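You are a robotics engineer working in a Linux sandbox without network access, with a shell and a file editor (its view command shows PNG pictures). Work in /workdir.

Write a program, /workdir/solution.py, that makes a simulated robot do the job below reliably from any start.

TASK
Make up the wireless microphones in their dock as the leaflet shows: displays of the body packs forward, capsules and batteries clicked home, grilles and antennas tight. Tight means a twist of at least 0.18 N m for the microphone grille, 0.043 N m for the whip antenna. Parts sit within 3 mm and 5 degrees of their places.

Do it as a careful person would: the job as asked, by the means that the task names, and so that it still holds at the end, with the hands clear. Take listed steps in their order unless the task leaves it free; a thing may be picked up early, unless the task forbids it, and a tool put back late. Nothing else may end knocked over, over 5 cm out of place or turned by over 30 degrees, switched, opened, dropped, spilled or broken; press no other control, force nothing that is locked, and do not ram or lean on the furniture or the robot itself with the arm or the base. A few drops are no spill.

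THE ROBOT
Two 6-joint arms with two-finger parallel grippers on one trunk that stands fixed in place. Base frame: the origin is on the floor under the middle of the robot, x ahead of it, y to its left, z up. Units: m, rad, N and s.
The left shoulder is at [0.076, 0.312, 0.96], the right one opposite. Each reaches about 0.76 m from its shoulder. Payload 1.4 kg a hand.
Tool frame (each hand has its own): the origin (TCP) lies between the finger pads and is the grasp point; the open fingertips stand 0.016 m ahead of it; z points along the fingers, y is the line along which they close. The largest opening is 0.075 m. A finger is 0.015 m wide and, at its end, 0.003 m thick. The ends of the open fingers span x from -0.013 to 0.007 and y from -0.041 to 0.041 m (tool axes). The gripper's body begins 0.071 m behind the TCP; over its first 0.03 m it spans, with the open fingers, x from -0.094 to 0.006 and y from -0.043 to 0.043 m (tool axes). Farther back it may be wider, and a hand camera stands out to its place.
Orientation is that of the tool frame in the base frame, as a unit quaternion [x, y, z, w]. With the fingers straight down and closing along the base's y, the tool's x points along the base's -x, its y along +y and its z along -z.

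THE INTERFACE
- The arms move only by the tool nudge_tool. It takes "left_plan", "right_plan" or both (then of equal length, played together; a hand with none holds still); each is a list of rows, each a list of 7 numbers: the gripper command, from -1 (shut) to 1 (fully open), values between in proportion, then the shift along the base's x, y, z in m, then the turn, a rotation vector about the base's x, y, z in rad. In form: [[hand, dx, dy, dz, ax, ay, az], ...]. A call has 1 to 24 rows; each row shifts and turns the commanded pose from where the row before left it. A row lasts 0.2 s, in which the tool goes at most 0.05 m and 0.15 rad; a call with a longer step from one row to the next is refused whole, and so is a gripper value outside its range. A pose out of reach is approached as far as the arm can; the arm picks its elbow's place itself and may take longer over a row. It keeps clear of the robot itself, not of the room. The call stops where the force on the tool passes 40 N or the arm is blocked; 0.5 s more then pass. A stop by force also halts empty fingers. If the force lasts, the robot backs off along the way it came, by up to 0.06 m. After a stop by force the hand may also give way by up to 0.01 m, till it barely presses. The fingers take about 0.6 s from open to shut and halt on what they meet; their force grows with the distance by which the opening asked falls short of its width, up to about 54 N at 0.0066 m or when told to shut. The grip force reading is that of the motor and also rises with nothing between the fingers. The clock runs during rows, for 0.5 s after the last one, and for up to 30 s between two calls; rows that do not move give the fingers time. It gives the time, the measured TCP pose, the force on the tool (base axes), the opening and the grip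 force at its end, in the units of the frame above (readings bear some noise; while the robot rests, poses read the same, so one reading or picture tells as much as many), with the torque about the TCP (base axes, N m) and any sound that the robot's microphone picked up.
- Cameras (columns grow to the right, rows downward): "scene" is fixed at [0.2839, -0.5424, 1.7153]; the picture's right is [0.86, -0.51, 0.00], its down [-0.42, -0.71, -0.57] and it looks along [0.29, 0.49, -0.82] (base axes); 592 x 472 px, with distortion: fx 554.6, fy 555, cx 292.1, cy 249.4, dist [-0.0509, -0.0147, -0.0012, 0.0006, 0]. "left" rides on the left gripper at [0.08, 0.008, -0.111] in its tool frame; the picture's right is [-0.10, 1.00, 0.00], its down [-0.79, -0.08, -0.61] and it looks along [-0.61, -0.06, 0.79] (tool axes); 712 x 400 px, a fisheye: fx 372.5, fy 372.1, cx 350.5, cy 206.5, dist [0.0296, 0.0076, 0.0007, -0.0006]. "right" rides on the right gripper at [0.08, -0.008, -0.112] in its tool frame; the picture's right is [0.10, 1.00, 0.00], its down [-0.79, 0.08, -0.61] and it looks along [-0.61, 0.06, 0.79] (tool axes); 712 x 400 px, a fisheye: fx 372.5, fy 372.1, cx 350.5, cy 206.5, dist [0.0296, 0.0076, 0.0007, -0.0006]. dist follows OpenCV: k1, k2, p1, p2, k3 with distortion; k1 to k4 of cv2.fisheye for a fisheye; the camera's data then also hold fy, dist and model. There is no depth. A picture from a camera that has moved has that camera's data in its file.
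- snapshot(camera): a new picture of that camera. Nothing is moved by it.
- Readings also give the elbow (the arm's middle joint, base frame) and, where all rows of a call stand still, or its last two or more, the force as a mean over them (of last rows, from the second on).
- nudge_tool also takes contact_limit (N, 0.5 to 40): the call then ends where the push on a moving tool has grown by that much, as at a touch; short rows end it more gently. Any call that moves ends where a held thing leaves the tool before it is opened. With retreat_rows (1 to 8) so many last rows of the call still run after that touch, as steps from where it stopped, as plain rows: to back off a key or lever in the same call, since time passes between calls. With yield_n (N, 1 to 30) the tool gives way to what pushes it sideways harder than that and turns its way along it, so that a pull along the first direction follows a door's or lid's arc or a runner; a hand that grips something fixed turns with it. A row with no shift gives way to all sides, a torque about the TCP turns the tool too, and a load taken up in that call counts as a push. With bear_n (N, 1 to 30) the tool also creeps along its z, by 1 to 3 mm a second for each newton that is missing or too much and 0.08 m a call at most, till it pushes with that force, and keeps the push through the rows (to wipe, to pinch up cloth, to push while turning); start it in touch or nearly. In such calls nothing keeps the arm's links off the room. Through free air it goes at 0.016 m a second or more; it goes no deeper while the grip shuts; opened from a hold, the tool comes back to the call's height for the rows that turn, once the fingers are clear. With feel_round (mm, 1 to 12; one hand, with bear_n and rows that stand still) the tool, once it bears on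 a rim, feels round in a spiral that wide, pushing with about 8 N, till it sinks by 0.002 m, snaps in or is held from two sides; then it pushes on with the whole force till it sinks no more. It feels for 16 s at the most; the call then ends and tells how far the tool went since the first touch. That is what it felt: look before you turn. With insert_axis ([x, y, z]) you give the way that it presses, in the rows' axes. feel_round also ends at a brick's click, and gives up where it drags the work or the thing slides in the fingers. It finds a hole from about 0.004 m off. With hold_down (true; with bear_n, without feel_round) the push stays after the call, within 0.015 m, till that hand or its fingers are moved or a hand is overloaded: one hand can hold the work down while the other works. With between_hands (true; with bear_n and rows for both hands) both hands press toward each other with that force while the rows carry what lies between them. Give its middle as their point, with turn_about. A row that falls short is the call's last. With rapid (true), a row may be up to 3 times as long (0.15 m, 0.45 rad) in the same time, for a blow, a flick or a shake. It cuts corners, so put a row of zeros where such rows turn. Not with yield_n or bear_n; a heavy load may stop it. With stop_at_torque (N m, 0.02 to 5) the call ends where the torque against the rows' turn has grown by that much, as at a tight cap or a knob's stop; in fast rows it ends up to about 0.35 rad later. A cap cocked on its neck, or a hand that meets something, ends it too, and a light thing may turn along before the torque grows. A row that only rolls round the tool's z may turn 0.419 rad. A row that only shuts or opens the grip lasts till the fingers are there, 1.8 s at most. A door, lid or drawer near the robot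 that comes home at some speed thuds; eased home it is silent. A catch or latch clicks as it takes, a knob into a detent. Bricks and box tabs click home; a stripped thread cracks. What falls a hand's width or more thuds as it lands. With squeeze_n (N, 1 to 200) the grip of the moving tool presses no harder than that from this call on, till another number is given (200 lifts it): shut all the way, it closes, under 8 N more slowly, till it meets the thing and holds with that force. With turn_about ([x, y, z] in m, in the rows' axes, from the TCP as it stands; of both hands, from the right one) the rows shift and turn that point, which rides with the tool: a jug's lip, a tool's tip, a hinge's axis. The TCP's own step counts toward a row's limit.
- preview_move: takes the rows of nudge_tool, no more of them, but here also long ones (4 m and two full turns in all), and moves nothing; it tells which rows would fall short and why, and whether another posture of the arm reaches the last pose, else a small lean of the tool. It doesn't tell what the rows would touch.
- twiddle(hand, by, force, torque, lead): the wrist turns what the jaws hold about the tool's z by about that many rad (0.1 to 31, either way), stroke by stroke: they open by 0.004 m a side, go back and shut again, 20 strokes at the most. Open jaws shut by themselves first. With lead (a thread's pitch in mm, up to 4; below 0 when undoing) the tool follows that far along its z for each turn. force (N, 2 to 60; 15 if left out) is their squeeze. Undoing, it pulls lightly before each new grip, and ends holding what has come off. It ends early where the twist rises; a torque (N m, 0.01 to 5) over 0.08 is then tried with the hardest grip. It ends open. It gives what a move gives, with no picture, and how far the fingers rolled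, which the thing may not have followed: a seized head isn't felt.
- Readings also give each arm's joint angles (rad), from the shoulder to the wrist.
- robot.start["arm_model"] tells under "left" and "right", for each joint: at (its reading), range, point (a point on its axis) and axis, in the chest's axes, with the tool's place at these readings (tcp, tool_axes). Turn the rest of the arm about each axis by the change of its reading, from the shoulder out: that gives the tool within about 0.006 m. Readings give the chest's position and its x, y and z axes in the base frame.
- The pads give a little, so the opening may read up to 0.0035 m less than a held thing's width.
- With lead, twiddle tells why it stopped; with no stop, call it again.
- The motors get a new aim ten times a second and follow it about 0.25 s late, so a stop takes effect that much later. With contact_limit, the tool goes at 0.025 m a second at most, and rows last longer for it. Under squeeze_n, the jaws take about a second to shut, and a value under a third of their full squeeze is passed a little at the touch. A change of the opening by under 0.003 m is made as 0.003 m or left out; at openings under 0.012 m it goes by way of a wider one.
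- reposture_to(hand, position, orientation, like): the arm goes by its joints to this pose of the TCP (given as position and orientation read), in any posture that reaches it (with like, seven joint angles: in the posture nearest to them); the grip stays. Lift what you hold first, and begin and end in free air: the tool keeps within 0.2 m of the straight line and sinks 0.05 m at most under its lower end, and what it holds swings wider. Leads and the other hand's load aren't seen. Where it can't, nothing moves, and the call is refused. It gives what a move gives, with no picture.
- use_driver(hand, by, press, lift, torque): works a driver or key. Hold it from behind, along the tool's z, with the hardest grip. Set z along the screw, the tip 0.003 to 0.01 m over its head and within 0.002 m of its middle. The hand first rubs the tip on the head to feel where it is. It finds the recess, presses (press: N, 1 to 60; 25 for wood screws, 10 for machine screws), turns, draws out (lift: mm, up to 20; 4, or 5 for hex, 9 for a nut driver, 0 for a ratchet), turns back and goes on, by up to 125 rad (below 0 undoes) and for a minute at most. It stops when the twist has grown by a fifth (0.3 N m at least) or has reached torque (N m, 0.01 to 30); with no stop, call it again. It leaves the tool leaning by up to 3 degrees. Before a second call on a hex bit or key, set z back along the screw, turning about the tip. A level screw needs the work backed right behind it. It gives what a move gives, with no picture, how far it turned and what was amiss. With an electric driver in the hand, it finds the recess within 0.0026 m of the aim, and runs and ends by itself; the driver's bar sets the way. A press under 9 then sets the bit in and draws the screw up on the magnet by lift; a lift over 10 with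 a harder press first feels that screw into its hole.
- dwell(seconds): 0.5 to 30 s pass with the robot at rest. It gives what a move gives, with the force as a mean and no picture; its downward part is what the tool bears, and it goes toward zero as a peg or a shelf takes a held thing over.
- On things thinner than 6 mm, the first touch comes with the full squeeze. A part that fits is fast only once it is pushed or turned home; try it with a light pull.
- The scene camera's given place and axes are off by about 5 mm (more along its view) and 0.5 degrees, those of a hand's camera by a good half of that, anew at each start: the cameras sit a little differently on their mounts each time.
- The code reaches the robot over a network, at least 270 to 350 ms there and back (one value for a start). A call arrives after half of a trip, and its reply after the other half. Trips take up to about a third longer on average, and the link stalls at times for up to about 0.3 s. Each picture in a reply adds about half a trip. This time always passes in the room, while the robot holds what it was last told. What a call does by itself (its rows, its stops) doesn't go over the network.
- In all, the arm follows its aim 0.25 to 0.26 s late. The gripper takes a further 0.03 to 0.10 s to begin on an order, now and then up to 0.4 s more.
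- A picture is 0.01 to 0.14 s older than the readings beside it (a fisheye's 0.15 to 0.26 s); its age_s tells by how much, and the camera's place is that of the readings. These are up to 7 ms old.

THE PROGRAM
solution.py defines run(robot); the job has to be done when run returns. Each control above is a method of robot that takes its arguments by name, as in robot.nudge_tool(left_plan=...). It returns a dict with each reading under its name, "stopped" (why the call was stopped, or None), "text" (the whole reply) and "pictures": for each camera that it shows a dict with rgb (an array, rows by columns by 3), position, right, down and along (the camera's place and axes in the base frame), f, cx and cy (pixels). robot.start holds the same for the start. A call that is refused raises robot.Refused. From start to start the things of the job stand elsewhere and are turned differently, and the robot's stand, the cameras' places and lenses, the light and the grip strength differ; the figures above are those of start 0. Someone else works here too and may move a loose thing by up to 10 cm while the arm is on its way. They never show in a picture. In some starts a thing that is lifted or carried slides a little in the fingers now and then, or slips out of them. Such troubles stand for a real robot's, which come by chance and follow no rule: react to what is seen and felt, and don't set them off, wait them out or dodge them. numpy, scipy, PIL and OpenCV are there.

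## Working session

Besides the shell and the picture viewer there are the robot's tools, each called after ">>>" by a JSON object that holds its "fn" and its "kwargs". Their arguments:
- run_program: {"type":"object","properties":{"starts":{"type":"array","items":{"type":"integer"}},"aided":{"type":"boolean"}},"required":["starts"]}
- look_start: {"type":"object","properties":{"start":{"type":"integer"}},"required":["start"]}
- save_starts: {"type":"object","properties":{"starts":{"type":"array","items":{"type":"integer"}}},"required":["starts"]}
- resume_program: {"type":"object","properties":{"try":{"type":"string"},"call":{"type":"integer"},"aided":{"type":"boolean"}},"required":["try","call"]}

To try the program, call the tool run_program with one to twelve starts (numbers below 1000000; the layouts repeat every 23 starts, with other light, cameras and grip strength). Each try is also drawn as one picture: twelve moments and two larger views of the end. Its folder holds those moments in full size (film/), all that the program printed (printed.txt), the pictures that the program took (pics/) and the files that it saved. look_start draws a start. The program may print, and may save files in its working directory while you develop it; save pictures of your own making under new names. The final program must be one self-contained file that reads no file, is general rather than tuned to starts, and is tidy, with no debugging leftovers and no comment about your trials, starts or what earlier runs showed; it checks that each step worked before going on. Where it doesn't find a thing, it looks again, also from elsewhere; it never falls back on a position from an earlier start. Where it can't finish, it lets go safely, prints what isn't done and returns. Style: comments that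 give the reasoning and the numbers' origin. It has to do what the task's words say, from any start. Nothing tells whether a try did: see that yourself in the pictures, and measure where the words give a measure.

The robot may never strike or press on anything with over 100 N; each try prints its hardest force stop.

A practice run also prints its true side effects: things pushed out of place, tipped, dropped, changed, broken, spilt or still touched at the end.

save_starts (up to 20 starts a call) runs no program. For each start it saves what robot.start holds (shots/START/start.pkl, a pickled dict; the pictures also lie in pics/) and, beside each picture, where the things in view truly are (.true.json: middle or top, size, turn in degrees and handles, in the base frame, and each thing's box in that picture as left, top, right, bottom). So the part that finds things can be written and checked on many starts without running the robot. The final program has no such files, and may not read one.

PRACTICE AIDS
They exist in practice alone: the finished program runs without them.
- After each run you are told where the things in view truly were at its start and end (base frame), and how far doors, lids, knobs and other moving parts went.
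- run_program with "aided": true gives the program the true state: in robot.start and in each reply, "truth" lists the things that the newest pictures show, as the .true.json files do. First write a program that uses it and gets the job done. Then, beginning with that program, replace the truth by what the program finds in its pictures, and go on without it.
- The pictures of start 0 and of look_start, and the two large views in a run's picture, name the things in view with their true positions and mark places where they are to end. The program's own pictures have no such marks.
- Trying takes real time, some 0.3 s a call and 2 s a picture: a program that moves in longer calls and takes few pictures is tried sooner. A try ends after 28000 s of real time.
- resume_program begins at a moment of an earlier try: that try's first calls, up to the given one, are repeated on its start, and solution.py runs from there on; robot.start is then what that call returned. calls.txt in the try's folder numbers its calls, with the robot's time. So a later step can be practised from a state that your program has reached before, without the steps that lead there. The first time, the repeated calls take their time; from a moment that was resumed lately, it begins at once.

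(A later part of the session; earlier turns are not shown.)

```bash
cd /workdir && cat dev/seg.sh dev/ovs.py dev/st.py; grep -n -A32 "INJECTED drop of black pack on holder black (463" runs/062_start168/dbg.txt | cut -c1-150; grep -n -A22 "INJECTED drop of handle on dock handle(498" runs/062_start166/dbg.txt | cut -c1-150;  grep -n -A22 "INJECTED drop of red ring on holder" runs/062_start166/dbg.txt | cut -c1-150
```

```text
#!/bin/sh
# dev/seg.sh RUN 'pattern' before after [nth] : squeezed log lines round a match
f=$(ls -d /workdir/runs/$1*/dbg.txt | tail -1); n=$(grep -n -- "$2" $f | sed -n "${5:-1}p" | cut -d: -f1)
sed -n "$((n-$3)),$((n+$4))p" $f | sed -E 's/ +/ /g; s/\[ /[/g; s/ [0-9.]+s / /' | cut -c1-${W:-150}
import sys,glob,cv2,numpy as np
# ovs.py RUN cols scale crop|- idx...
d=sorted(glob.glob(f'runs/{sys.argv[1]}*'))[-1]; cols=int(sys.argv[2]); sc=float(sys.argv[3]); ims=[]
for k in sys.argv[5:]:
    im=cv2.imread(f'{d}/ov/{int(k):03d}.jpg')
    if sys.argv[4]!='-': x0,y0,x1,y1=[2*int(v) for v in sys.argv[4].split(',')]; im=im[y0:y1,x0:x1]
    im=cv2.resize(im,None,fx=sc/2,fy=sc/2,interpolation=cv2.INTER_AREA); cv2.putText(im,k,(3,15),0,.6,(0,255,255),2); ims.append(im)
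while len(ims)%cols: ims.append(0*ims[0])
cv2.imwrite('view/a.png',np.vstack([np.hstack(ims[i:i+cols]) for i in range(0,len(ims),cols)]))
# state(run,src,look): replay to just after a look with the run's src (cached), then load it with the PRESENT src
from rp import *
import pickle,os
class Stop(BaseException): pass
def present():
    G={}; s=''.join(open(f).read() for f in sorted(glob.glob('src/[a-y]_*.py'))+['dev/dbg.py']); open('/tmp/new.py','w').write(s); exec(compile(s,'/tmp/new.py','exec'),G); return G
def state(run,src,look):
    f='/tmp/st_%s_%d.pkl'%(run,look)
    if not os.path.exists(f):
        G,job=setup(run,src,look); old=G['World'].look
        def lk(w,*a,**k):
            r=old(w,*a,**k)
            if G['LOOKS'][0]>=look: raise Stop
            return r
        G['World'].look=lk
        try: job.work()
        except Stop: pass
        back={id(v):k for k,v in G['_ids'](job.world.robot).items()}
        class Pk(pickle.Pickler):
            def persistent_id(s,o): return back.get(id(o))
        job.world.view=None; job.call=job.world.robot.n; job.seen={}
        with open(f,'wb') as fh: Pk(fh).dump(job)
    G=present(); robot=G['Spy'](Tape(run,0)); ids=G['_ids'](robot)
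    class U(pickle.Unpickler):
        def persistent_load(s,k): return ids[k]
    job=U(open(f,'rb')).load(); robot.r=Tape(run,job.call); robot.n=job.call; G['LOOKS'][0]=look
    return G,job
331:INJECTED drop of black pack on holder black (463 -373 771 y93 t67)
332-CH3 black pack: (injected)
333-   weight black pack [0.9]
334-the black pack slipped out of the right hand
335-   look 62 [407] scene 3.3s  +black pack
336-== CH3 black pack  t=757
337-   look 63 [410] right 3.9s  
338-  legs [('right', -15, 7, 1.6, 2.3), ('left', 65, 4, 2.1, 1.7)]
339-   look 64 [414] right 0.6s  
340-CH3 black pack: the black pack is not where it was thought to be
341-   look 65 [417] scene 3.4s  
342-== CH3 black pack  t=790
343-   look 66 [420] right 3.7s  
344-  legs [('right', -15, 7, 1.5, 2.3), ('left', 65, 4, 2.1, 1.7)]
345-   look 67 [423] right 0.6s  
346-CH3 black pack: the black pack is not where it was thought to be
347-   look 68 [426] scene 3.2s  
348-== CH3 black pack  t=821
349-   look 69 [429] right 4.1s  
350-  legs [('right', -15, 7, 1.5, 2.3), ('left', 65, 4, 2.1, 1.7)]
351-   look 70 [432] right 0.5s  
352-CH3 black pack: the black pack is not where it was thought to be
353-   look 71 [435] scene 3.3s  
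354-== CH3 black pack  t=853
355-   look 72 [438] right 9.4s  
356-  legs [('right', -15, 7, 1.5, 2.3), ('left', 65, 4, 2.1, 1.7)]
357-   look 73 [441] right 0.2s  
358-CH3 black pack: the black pack is not where it was thought to be
359-   look 74 [444] scene 3.2s  
360-== CH3 black pack  t=887
361-   look 75 [447] right 4.1s  
362-  legs [('right', -15, 7, 1.6, 2.3), ('left', 65, 4, 2.1, 1.7)]
363-   look 76 [450] right 0.2s  
20:INJECTED drop of handle on dock handle(498 -336 771 y-166 t80)
21-CH1 handle: (injected)
22-   weight handle [1.7]
23-the handle slipped out of the left hand
24-   look 15 [72] scene 2.6s poor:antenna 17/0.54 +handle
25-== CH1 handle  t=123
26-   look 16 [75] right 5.2s poor:handle 162/0.48 
27-  legs [('right', -60, 0, 1.3, 2.0)]
28-   look 17 [79] right 5.3s  -handle
29-CH1 handle: the handle is not where it was thought to be
30-   look 18 [82] scene 2.2s  +handle
31-== CH1 handle  t=155
32-   look 19 [85] right 4.8s poor:handle 169/0.54 
33-  legs [('right', -60, 1, 0.8, 1.9)]
34-   look 20 [87] right 3.9s poor:handle 151/0.34 
35-CH1 handle: the handle is not where it was thought to be
36-   look 21 [90] scene 2.5s  ~handle
37-== CH1 handle  t=183
38-   look 22 [93] right 4.2s  
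39-  legs [('right', 120, 1, 0.5, 1.6), ('left', 75, 3, 1.7, 1.2)]
40-   look 23 [98] right 4.0s  ~handle
41-CH1 handle: the handle is not where it was thought to be
42-   look 24 [101] scene 2.4s  
184:INJECTED drop of red ring on holder red ri(543 -471 760 y19 t90)
185-CH1 red ring: (injected)
186-   weight red ring [0.1]
187-the red ring slipped out of the right hand
188-   look 65 [341] scene 1.1s  +red ring
189-== CH1 red ring  t=667
190-   look 66 [344] right 3.4s poor:black pack 14/0.49 
191-  legs [('right', -60, 0, 0.5, 2.7)]
192-   look 67 [350] right 1.1s  ~red ring
193-CH1 red ring: the red ring is not where it was thought to be
194-   look 68 [353] scene 1.2s  ~red ring
195-== CH1 red ring  t=694
196-   look 69 [356] right 1.7s  
197-  legs [('right', -53, 0, 1.5, 2.3)]
198-   look 70 [359] right 1.2s  ~red ring
199-CH1 red ring: the red ring is not where it was thought to be
200-   look 71 [362] scene 1.2s  ~red ring
201-== CH1 red ring  t=716
202-   look 72 [365] right 1.5s  
203-  legs [('right', -60, 1, 0.7, 2.8)]
204-   look 73 [368] right 1.1s  ~red ring
205-CH1 red ring: the red ring is not where it was thought to be
206-   look 74 [371] scene 1.1s  ~red ring
```

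```bash
cd /workdir && export OPENBLAS_NUM_THREADS=1 PYTHONPATH=$PYTHONPATH:dev && cat > dev/t93.py <<'E'
# t93.py run:start:x,y,z,halfsize:looks..  -> crops of overlays round a point
from offline import *
G=load(); globals().update(G); ims=[]; S=int(os.environ.get('S',250))
for a in sys.argv[1:]:
    run,p,looks=a.split(':'); *c,h=np.array(p.split(','),float)*MM; c=np.array(c); d=sorted(glob.glob('runs/%s*'%run))[-1]
    for k in map(int,looks.split(',')):
        o=pickle.load(open(f'{d}/ov/{k:03d}.pkl','rb')); v=View(o['picture'],o['T']); im=cv2.imread(f'{d}/ov/{k:03d}.jpg'); im=im[::-1,::-1].copy() if v.fisheye else im
        r=int(2*h/v.grain(c)); im=cv2.resize(cv2.getRectSubPix(im,(2*r,2*r),tuple(map(float,2*v.project(c)))),(S,S),interpolation=cv2.INTER_AREA)
        im=im[::-1,::-1].copy() if v.fisheye else im; cv2.putText(im,'%s:%d'%(run[-3:],k),(2,14),0,.5,(0,0,255),1); ims.append(im)
n=min(len(ims),1500//S); ims+=[0*ims[0]]*(-len(ims)%n); cv2.imwrite('view/a.png',np.vstack([np.hstack(ims[i:i+n]) for i in range(0,len(ims),n)]))
E
python3 dev/t93.py 062_start168:463,-373,771,90:63,64,66,67,69,73 062_start166:498,-336,771,120:16,17,19,20,22,23 062_start166:543,-471,760,45:66,67,69,70,72,73
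```

```text
(no output)
```

View /workdir/view/a.png

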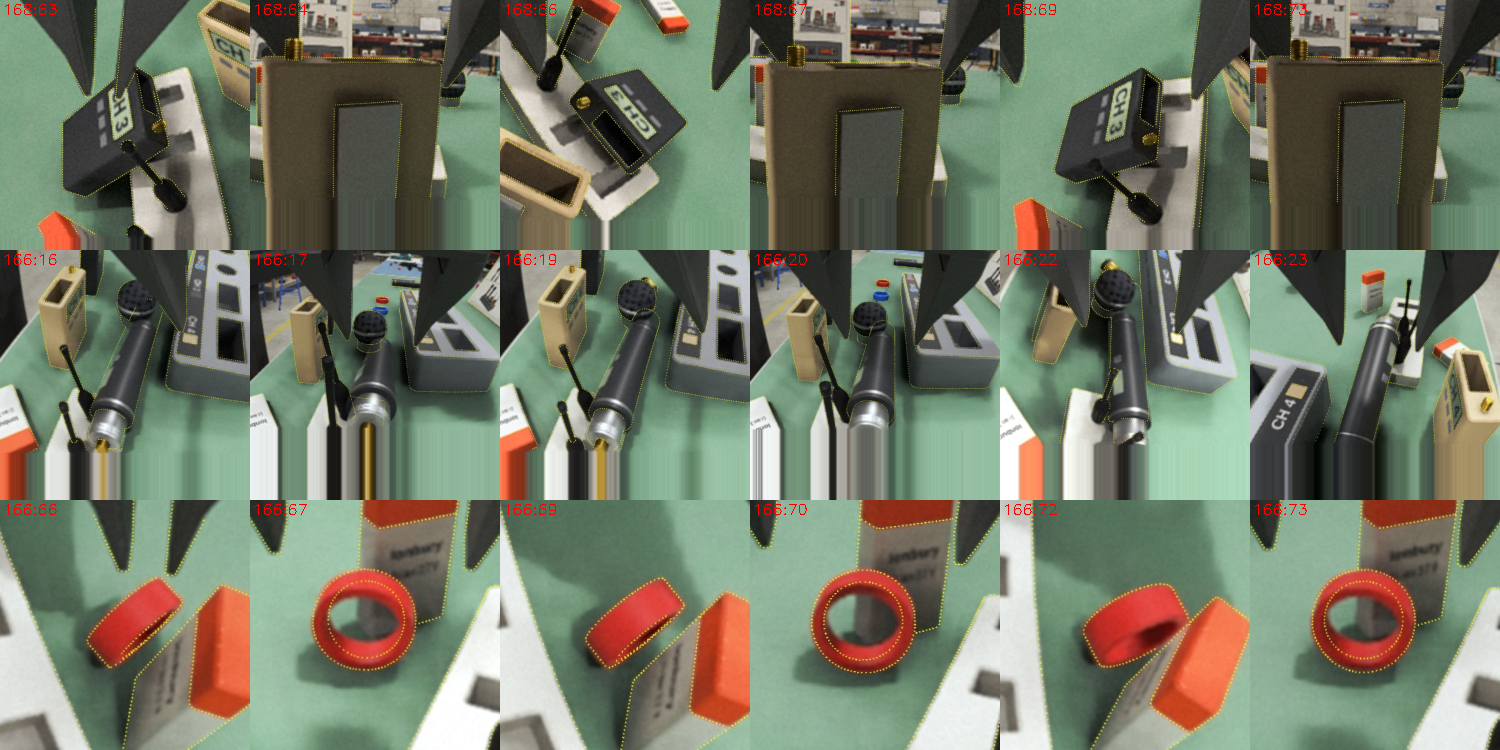

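```bash
cd /workdir && export OPENBLAS_NUM_THREADS=1 PYTHONPATH=$PYTHONPATH:dev; cat > dev/t94.py <<'E'
# dataset of dropped things
from offline import *
import re
G=load(); globals().update(G)
import builtins; print=builtins.print
out=[]
for d in sorted(glob.glob('/workdir/runs/062*')):
    look=0
    for line in open(d+'/dbg.txt'):
        if m:=re.match(r'   look (\d+)',line): look=int(m[1])
        if m:=re.match(r'INJECTED drop of (.*) on (.*) .{6}\((\S+) (\S+) (\S+) y(\S+) t(\S+)\)',line):
            shape=next(s for s in STOCK if s.name==m[1]); c=np.array(m.groups()[2:5],float)*MM; ok=[]
            for k in range(look+1,look+60):
                if not os.path.exists(f:=f'{d}/ov/{k:03d}.pkl'): break
                o=pickle.load(open(f,'rb')); v=View(o['picture'],o['T'])
                t=[t for t in o['truth'] or [] if TRUE_SHAPES.get(t['name']) is shape and np.linalg.norm(t['centre']-c)<.004]
                if t and v.shows(v.project(c),20) and not any(np.abs(gap(o['T'],p['T'])/spread_of(25,10)).max()<1 for p in ok): ok.append(dict(o,look=k,t=t[0],dist=np.linalg.norm(v.eye-c)))
                if len(ok)>=7: break
            if ok: out.append((d[-3:],shape.name,m[2],ok))
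pickle.dump(out,open('/tmp/prop.pkl','wb')); print(len(out),sum(len(o[3]) for o in out))
E
cat > dev/t95.py <<'E'
# t95.py [-v] cases..: find each dropped thing anew in each picture
from offline import *
G=load(); globals().update(G); G['print']=lambda *a,**k:0
import builtins,types,time; print=builtins.print
SH={s.name:s for s in STOCK}; DATA=pickle.load(open('/tmp/prop.pkl','rb'))
def scene_of(shape,o):
    v=View(o['picture'],o['T']); c=np.array(o['t']['centre']); cv=Canvas(v); fi=iter(FINGERS[::-1]+FINGERS); est=Estimate()
    scr=[(next(fi) if n=='finger' else PALM if n=='palm' else SH[n],T) for n,T in o['bodies']]; scr=[(s,T) for s,T in scr if not(s is shape and np.linalg.norm(place(T,s.centre)-c)<.05)]
    w=Sight.__new__(Sight); w.things=[]; th=Thing(est,shape); th.fell=True; w.lost=[th]; w.rng=np.random.default_rng(0); w.screens=lambda *a:scr
    for s,T in scr:
        if s.name in('finger','palm'): cv.blank(cv.covered(s,T)[0],8)
    for s,T in scr:
        if s.name not in('finger','palm'): cv.paint(s,T); w.things.append(Thing(est,s)); w.things[-1].rest_on(None,T,RESTING)
    return w,cv,th,c,c[:2]+.1*np.array([[1,1],[1,-1],[-1,1],[-1,-1]])
if __name__=='__main__':
  ims=[]; t0=time.time(); cnt=good=0
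  for i in eval(sys.argv[1]):
    run,name,on,ok=DATA[i]; shape=SH[name]; line='#%d %s %s/%s t%.0f z%.0f: '%(i,run,name[:7],on[:4],ok[0]['t']['tilt'],ok[0]['t']['centre'][2]*1e3-742)
    for o in ok:
        w,cv,th,c,outline=scene_of(shape,o); v=cv.view
        if cv.depth[cv.under(v.project(c))[0]]<o['dist']-.03: line+='[%d hid] '%o['look']; continue
        gs=w.guesses(cv,th,outline); offers=w.offers(cv,th,gs); r=None; why='g%do%d'%(len(gs),len(offers)); cnt+=1
        while offers and r is None:
            best=[x for x in offers[:3] if x[0]>.7*offers[0][0]]; r=w.polish(cv,th,best); offers=offers[len(best):]
        if r:
            tilt=np.arccos(np.clip(r[0][2,2],-1,1))/DEG; dt=min(abs(tilt-o['t']['tilt']),abs(180-tilt-o['t']['tilt']) if shape in RINGS else 999); e=np.linalg.norm(place(r[0],shape.centre)-c)*1e3
            fine=dt<4+6*o['dist'] and e<6+4*o['dist']+4*(shape in (HANDLE,ANTENNA)); good+=fine
        s=why if r is None else 'ok' if fine else 't%.0f e%.0f'%(tilt,e)
        line+='ok ' if s=='ok' else '[%d %.1f %s] '%(o['look'],o['dist'],s)
        if s!='ok' and o['dist']<1 or '-v' in sys.argv:
            u=v.project(c); rr=int((shape.radius+.025)/v.grain(c)); im=cv2.resize(cv2.getRectSubPix(v.rgb,(2*rr+1,2*rr+1),tuple(map(float,u))),(180,180),interpolation=cv2.INTER_CUBIC)
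            if r:
                e=Edges(v,[(shape,r[0])],[0],rr/20)
                for p in (v.project(e.points([(shape,r[0])]))-u)*180/(2*rr+1)+89.5: cv2.circle(im,(int(p[0]*8),int(p[1]*8)),6,(255,255,0),-1,8,3)
            im=im[::-1,::-1].copy(); cv2.putText(im,'#%d:%d %s'%(i,o['look'],s),(2,14),0,.45,(255,0,255),1); ims.append(im)
    print(line,flush=True)
  print(good,'of',cnt,'%.1f s each'%((time.time()-t0)/cnt))
  if ims: ims+=[0*ims[0]]*(-len(ims)%9); cv2.imwrite(os.environ.get('OUT','view/a.png'),np.vstack([np.hstack(ims[i:i+9]) for i in range(0,len(ims),9)])[...,::-1])
E
cat > dev/t95.sh <<'E'
cd /workdir; export OPENBLAS_NUM_THREADS=1 PYTHONPATH=$PYTHONPATH:dev
OUT=/tmp/b.png python3 dev/t95.py "range(1,len(DATA),2)" > /tmp/a.txt 2>&1 & OUT=/tmp/a.png python3 dev/t95.py "range(0,len(DATA),2)" > /tmp/b.txt 2>&1; wait
cat /tmp/a.txt /tmp/b.txt | grep -v ': \(ok \)*$' | sort -k1.2n
python3 -c "
import cv2,numpy as np; cv2.imwrite('view/a.png',np.vstack([cv2.imread('/tmp/a.png'),cv2.imread('/tmp/b.png')]))"
E
python3 dev/t94.py; sh dev/t95.sh
```

```text
46 258
#0 161 beige p/blue t90 z-728: [21 2.0 g0o0] [22 hid] [23 1.3 g0o0] [25 1.3 g27o26] [27 hid] [40 hid] [44 hid] 
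40 of 108 1.9 s each
#1 161 handle/hold t81 z28: [171 1.1 g10o10] [172 0.3 g10o10] ok ok ok ok 
#2 161 handle/hold t89 z32: [179 1.1 g8o8] [180 0.2 g10o10] ok [182 0.1 g8o7] 
#3 162 beige p/hold t19 z52: ok [16 0.3 g34o34] ok [18 0.2 g34o26] 
33 of 101 1.9 s each
#4 162 beige p/batt t76 z28: [20 1.0 t75 e28] [21 0.3 t103 e9] [22 0.2 g26o14] [23 0.1 g26o16] 
#5 162 battery/hold t82 z19: [54 0.9 g10o0] [56 hid] ok ok ok 
#6 162 battery/hold t90 z14: ok [62 0.2 g28o26] [63 0.2 g24o17] [64 0.2 g23o14] 
#7 162 antenna/dock t90 z7: [84 hid] ok ok ok ok ok ok 
#8 164 black p/hold t107 z21: [16 1.5 g34o34] [18 hid] ok ok [27 0.2 g34o30] 
#9 164 black p/hold t90 z19: [29 1.5 g34o34] [30 hid] ok ok ok ok [45 0.6 g24o13] 
#10 164 handle/batt t89 z17: [43 hid] [44 hid] ok ok ok 
#11 164 handle/hold t89 z17: [51 hid] [52 hid] [53 hid] ok ok [58 hid] [69 0.3 g3o0] 
#12 166 handle/dock t80 z29: [15 1.0 t102 e13] [16 0.3 g8o7] [17 0.2 g9o9] [22 0.3 g10o9] ok [25 0.2 g8o8] ok 
#13 166 handle/dock t89 z17: [32 1.1 t89 e23] ok [36 0.3 g8o7] ok ok [47 0.2 g8o3] 
#14 166 red rin/dock t180 z6: ok ok [62 0.2 g16o9] [63 0.2 g14o7] 
#15 166 red rin/hold t90 z18: [65 0.9 t106 e3] [66 0.2 g14o14] [67 0.2 t61 e4] [69 0.2 g15o12] [72 0.2 g16o16] ok [83 0.2 t55 e4] 
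#16 166 capsule/blue t138 z15: [94 1.1 g18o6] [96 hid] [97 0.5 g18o7] [98 0.5 g18o6] [101 0.6 g0o0] [102 0.5 g18o6] [107 0.5 g7o3] 
#17 167 black p/dock t133 z35: [16 1.0 t55 e11] [17 0.3 g32o30] [18 0.2 t132 e10] [20 0.2 g30o30] ok [25 0.2 g29o22] [26 0.2 g17o5] 
#18 167 black p/hold t90 z28: [30 0.3 g33o31] [33 0.5 g29o29] [36 hid] [38 hid] [39 hid] [41 0.3 g34o19] [42 0.3 g31o30] 
#20 168 handle/dock t89 z17: ok [16 0.3 t71 e30] [17 hid] [20 hid] [21 0.2 t89 e12] [22 0.2 t89 e12] [23 0.3 g10o10] 
#21 168 black p/hold t90 z30: ok [52 0.7 t90 e82] [53 0.3 g34o24] [54 0.2 t89 e9] [56 0.5 t89 e9] [59 hid] [60 hid] 
#22 168 black p/hold t67 z29: [62 0.9 t69 e10] [63 0.2 t67 e10] [64 hid] [66 0.2 g34o28] [69 0.2 g34o32] [72 0.2 g34o32] [75 0.2 t67 e10] 
#23 169 handle/blue t89 z17: ok [17 hid] ok [22 hid] [23 hid] [25 hid] [26 hid] 
#25 169 red rin/hold t0 z6: [58 1.6 t52 e16] [59 0.2 t0 e9] [60 0.2 t0 e9] [61 0.2 t0 e9] 
#26 169 red rin/hold t48 z17: [63 1.6 t78 e7] [64 0.2 g14o12] [65 0.2 t61 e10] [66 0.2 t48 e8] 
#27 169 capsule/hold t180 z13: [79 1.5 t143 e13] [80 0.2 t177 e10] [81 0.2 g15o0] [82 0.2 g15o0] [87 0.2 g9o3] [88 0.2 g14o4] [92 0.2 t180 e9] 
#28 169 capsule/hold t90 z11: ok [96 0.2 t90 e9] [98 0.2 g21o17] 
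#29 169 black p/batt t53 z37: [116 1.5 t67 e16] [118 0.4 t90 e18] [119 0.4 g27o27] [120 0.5 g21o19] [121 hid] [123 0.7 t110 e43] [124 hid] 
#30 170 handle/hold t98 z24: [18 1.0 g10o10] ok [21 hid] ok [23 0.2 g7o4] 
#31 170 handle/hold t89 z32: [25 1.0 g10o10] [26 hid] ok ok ok 
#32 170 red rin/dock t180 z6: [44 1.2 t131 e12] [45 0.2 t13 e8] [46 hid] [47 hid] ok ok 
#33 170 red rin/hold t146 z15: [54 1.0 g0o0] [55 hid] [56 0.4 t6 e7] [58 0.2 t106 e25] [59 0.2 g11o3] [60 0.2 g12o0] 
#34 170 capsule/batt t92 z24: [78 hid] [80 0.4 g0o0] [81 0.4 g18o6] [83 hid] ok [87 0.2 g22o1] [97 0.2 g13o10] 
#35 170 capsule/batt t90 z25: [113 1.1 g22o10] [114 0.5 g0o0] [116 0.5 g3o0] [117 hid] [119 0.7 g1o0] [120 0.7 t88 e27] [129 0.2 g8o0] 
#36 170 black p/hold t90 z14: ok [184 0.5 t104 e12] ok ok [189 0.6 t88 e29] ok ok 
#37 170 black p/hand t90 z14: [199 1.4 g30o30] 
#38 174 beige p/dock t39 z54: [15 1.4 t141 e5] [16 0.2 t132 e6] [17 0.2 g18o11] 
#39 174 beige p/dock t35 z41: [24 1.5 t55 e29] [25 0.5 g10o0] [26 0.2 g30o28] [28 0.3 t140 e14] [29 0.2 g32o28] [32 0.3 g13o0] [34 0.2 g13o0] 
#40 174 handle/hold t89 z17: [40 1.7 t89 e17] [42 0.2 g10o8] ok ok ok 
#41 175 handle/batt t89 z17: [16 hid] [18 hid] ok ok [21 0.2 g9o6] ok 
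#42 175 handle/hold t89 z32: [27 1.5 g10o10] [28 hid] ok [32 0.2 g7o4] ok ok 
#43 175 red rin/dock t180 z6: [66 hid] ok [70 hid] [71 0.2 t0 e7] [72 hid] [75 0.5 t90 e23] [76 0.2 t0 e8] 
#44 175 red rin/hold t180 z22: [79 hid] [80 hid] [81 0.4 g3o0] [83 hid] [85 hid] [86 0.6 g2o0] [96 0.2 g10o3] 
#45 175 capsule/dock t90 z10: [146 hid] [149 0.5 g17o10] 
```

View /workdir/view/a.png

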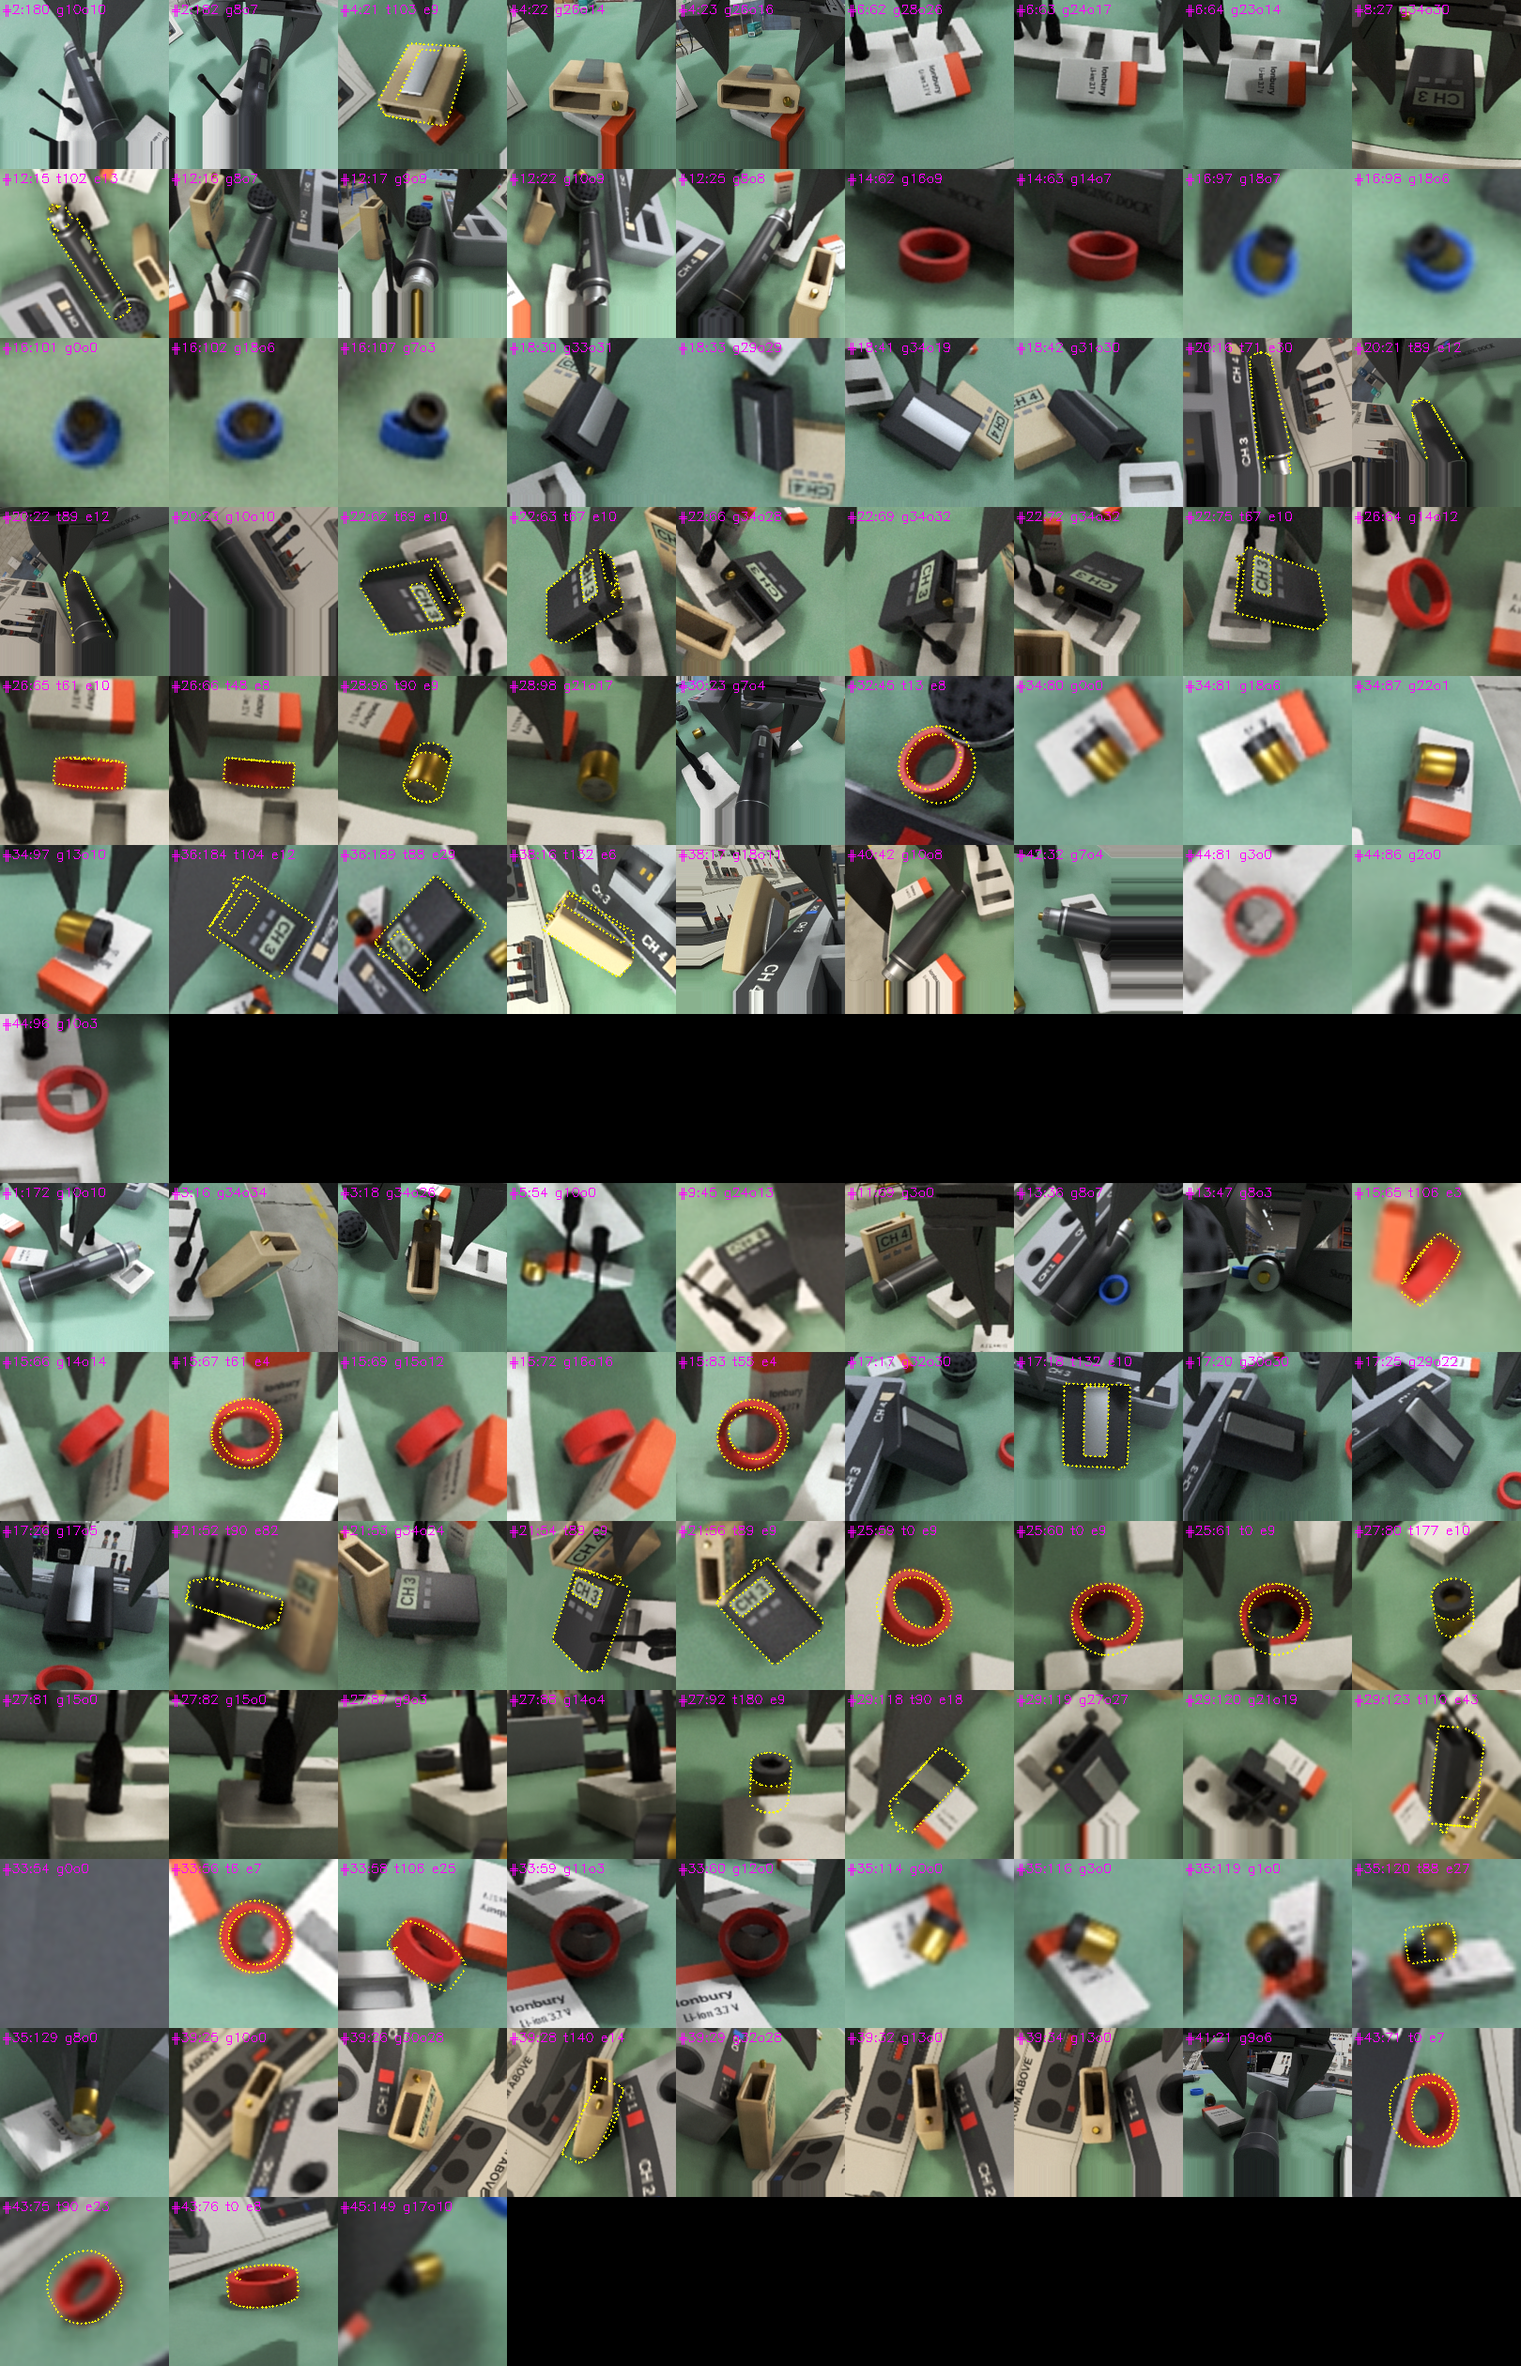

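```bash
cd /workdir && cp dev/final_061.py solution.py && wc -l src/*.py && cat dev/t95.py dev/t95.sh dev/t94.py
```

```text
   160 src/a_geometry.py
   240 src/b_shapes.py
   331 src/c_vision.py
   233 src/c_vision2.py
   328 src/d_arm.py
   507 src/e_sight.py
   196 src/e_world.py
   201 src/f_plan.py
   479 src/g_skills.py
   293 src/h_fitting.py
   239 src/h_making_way.py
   232 src/i_job.py
  3439 total
# t95.py [-v] cases..: find each dropped thing anew in each picture
from offline import *
G=load(); globals().update(G); G['print']=lambda *a,**k:0
import builtins,types,time; print=builtins.print
SH={s.name:s for s in STOCK}; DATA=pickle.load(open('/tmp/prop.pkl','rb'))
def scene_of(shape,o):
    v=View(o['picture'],o['T']); c=np.array(o['t']['centre']); cv=Canvas(v); fi=iter(FINGERS[::-1]+FINGERS); est=Estimate()
    scr=[(next(fi) if n=='finger' else PALM if n=='palm' else SH[n],T) for n,T in o['bodies']]; scr=[(s,T) for s,T in scr if not(s is shape and np.linalg.norm(place(T,s.centre)-c)<.05)]
    w=Sight.__new__(Sight); w.things=[]; th=Thing(est,shape); th.fell=True; w.lost=[th]; w.rng=np.random.default_rng(0); w.screens=lambda *a:scr
    for s,T in scr:
        if s.name in('finger','palm'): cv.blank(cv.covered(s,T)[0],8)
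    for s,T in scr:
        if s.name not in('finger','palm'): cv.paint(s,T); w.things.append(Thing(est,s)); w.things[-1].rest_on(None,T,RESTING)
    return w,cv,th,c,c[:2]+.1*np.array([[1,1],[1,-1],[-1,1],[-1,-1]])
if __name__=='__main__':
  ims=[]; t0=time.time(); cnt=good=0
  for i in eval(sys.argv[1]):
    run,name,on,ok=DATA[i]; shape=SH[name]; line='#%d %s %s/%s t%.0f z%.0f: '%(i,run,name[:7],on[:4],ok[0]['t']['tilt'],ok[0]['t']['centre'][2]*1e3-742)
    for o in ok:
        w,cv,th,c,outline=scene_of(shape,o); v=cv.view
        if cv.depth[cv.under(v.project(c))[0]]<o['dist']-.03: line+='[%d hid] '%o['look']; continue
        gs=w.guesses(cv,th,outline); offers=w.offers(cv,th,gs); r=None; why='g%do%d'%(len(gs),len(offers)); cnt+=1
        while offers and r is None:
            best=[x for x in offers[:3] if x[0]>.7*offers[0][0]]; r=w.polish(cv,th,best); offers=offers[len(best):]
        if r:
            tilt=np.arccos(np.clip(r[0][2,2],-1,1))/DEG; dt=min(abs(tilt-o['t']['tilt']),abs(180-tilt-o['t']['tilt']) if shape in RINGS else 999); e=np.linalg.norm(place(r[0],shape.centre)-c)*1e3
            fine=dt<4+6*o['dist'] and e<6+4*o['dist']+4*(shape in (HANDLE,ANTENNA)); good+=fine
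        s=why if r is None else 'ok' if fine else 't%.0f e%.0f'%(tilt,e)
        line+='ok ' if s=='ok' else '[%d %.1f %s] '%(o['look'],o['dist'],s)
        if s!='ok' and o['dist']<1 or '-v' in sys.argv:
            u=v.project(c); rr=int((shape.radius+.025)/v.grain(c)); im=cv2.resize(cv2.getRectSubPix(v.rgb,(2*rr+1,2*rr+1),tuple(map(float,u))),(180,180),interpolation=cv2.INTER_CUBIC)
            if r:
                e=Edges(v,[(shape,r[0])],[0],rr/20)
                for p in (v.project(e.points([(shape,r[0])]))-u)*180/(2*rr+1)+89.5: cv2.circle(im,(int(p[0]*8),int(p[1]*8)),6,(255,255,0),-1,8,3)
            im=im[::-1,::-1].copy(); cv2.putText(im,'#%d:%d %s'%(i,o['look'],s),(2,14),0,.45,(255,0,255),1); ims.append(im)
    print(line,flush=True)
  print(good,'of',cnt,'%.1f s each'%((time.time()-t0)/cnt))
  if ims: ims+=[0*ims[0]]*(-len(ims)%9); cv2.imwrite(os.environ.get('OUT','view/a.png'),np.vstack([np.hstack(ims[i:i+9]) for i in range(0,len(ims),9)])[...,::-1])
cd /workdir; export OPENBLAS_NUM_THREADS=1 PYTHONPATH=$PYTHONPATH:dev
OUT=/tmp/b.png python3 dev/t95.py "range(1,len(DATA),2)" > /tmp/a.txt 2>&1 & OUT=/tmp/a.png python3 dev/t95.py "range(0,len(DATA),2)" > /tmp/b.txt 2>&1; wait
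cat /tmp/a.txt /tmp/b.txt | grep -v ': \(ok \)*$' | sort -k1.2n
python3 -c "
import cv2,numpy as np; cv2.imwrite('view/a.png',np.vstack([cv2.imread('/tmp/a.png'),cv2.imread('/tmp/b.png')]))"
# dataset of dropped things
from offline import *
import re
G=load(); globals().update(G)
import builtins; print=builtins.print
out=[]
for d in sorted(glob.glob('/workdir/runs/062*')):
    look=0
    for line in open(d+'/dbg.txt'):
        if m:=re.match(r'   look (\d+)',line): look=int(m[1])
        if m:=re.match(r'INJECTED drop of (.*) on (.*) .{6}\((\S+) (\S+) (\S+) y(\S+) t(\S+)\)',line):
            shape=next(s for s in STOCK if s.name==m[1]); c=np.array(m.groups()[2:5],float)*MM; ok=[]
            for k in range(look+1,look+60):
                if not os.path.exists(f:=f'{d}/ov/{k:03d}.pkl'): break
                o=pickle.load(open(f,'rb')); v=View(o['picture'],o['T'])
                t=[t for t in o['truth'] or [] if TRUE_SHAPES.get(t['name']) is shape and np.linalg.norm(t['centre']-c)<.004]
                if t and v.shows(v.project(c),20) and not any(np.abs(gap(o['T'],p['T'])/spread_of(25,10)).max()<1 for p in ok): ok.append(dict(o,look=k,t=t[0],dist=np.linalg.norm(v.eye-c)))
                if len(ok)>=7: break
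            if ok: out.append((d[-3:],shape.name,m[2],ok))
pickle.dump(out,open('/tmp/prop.pkl','wb')); print(len(out),sum(len(o[3]) for o in out))
```

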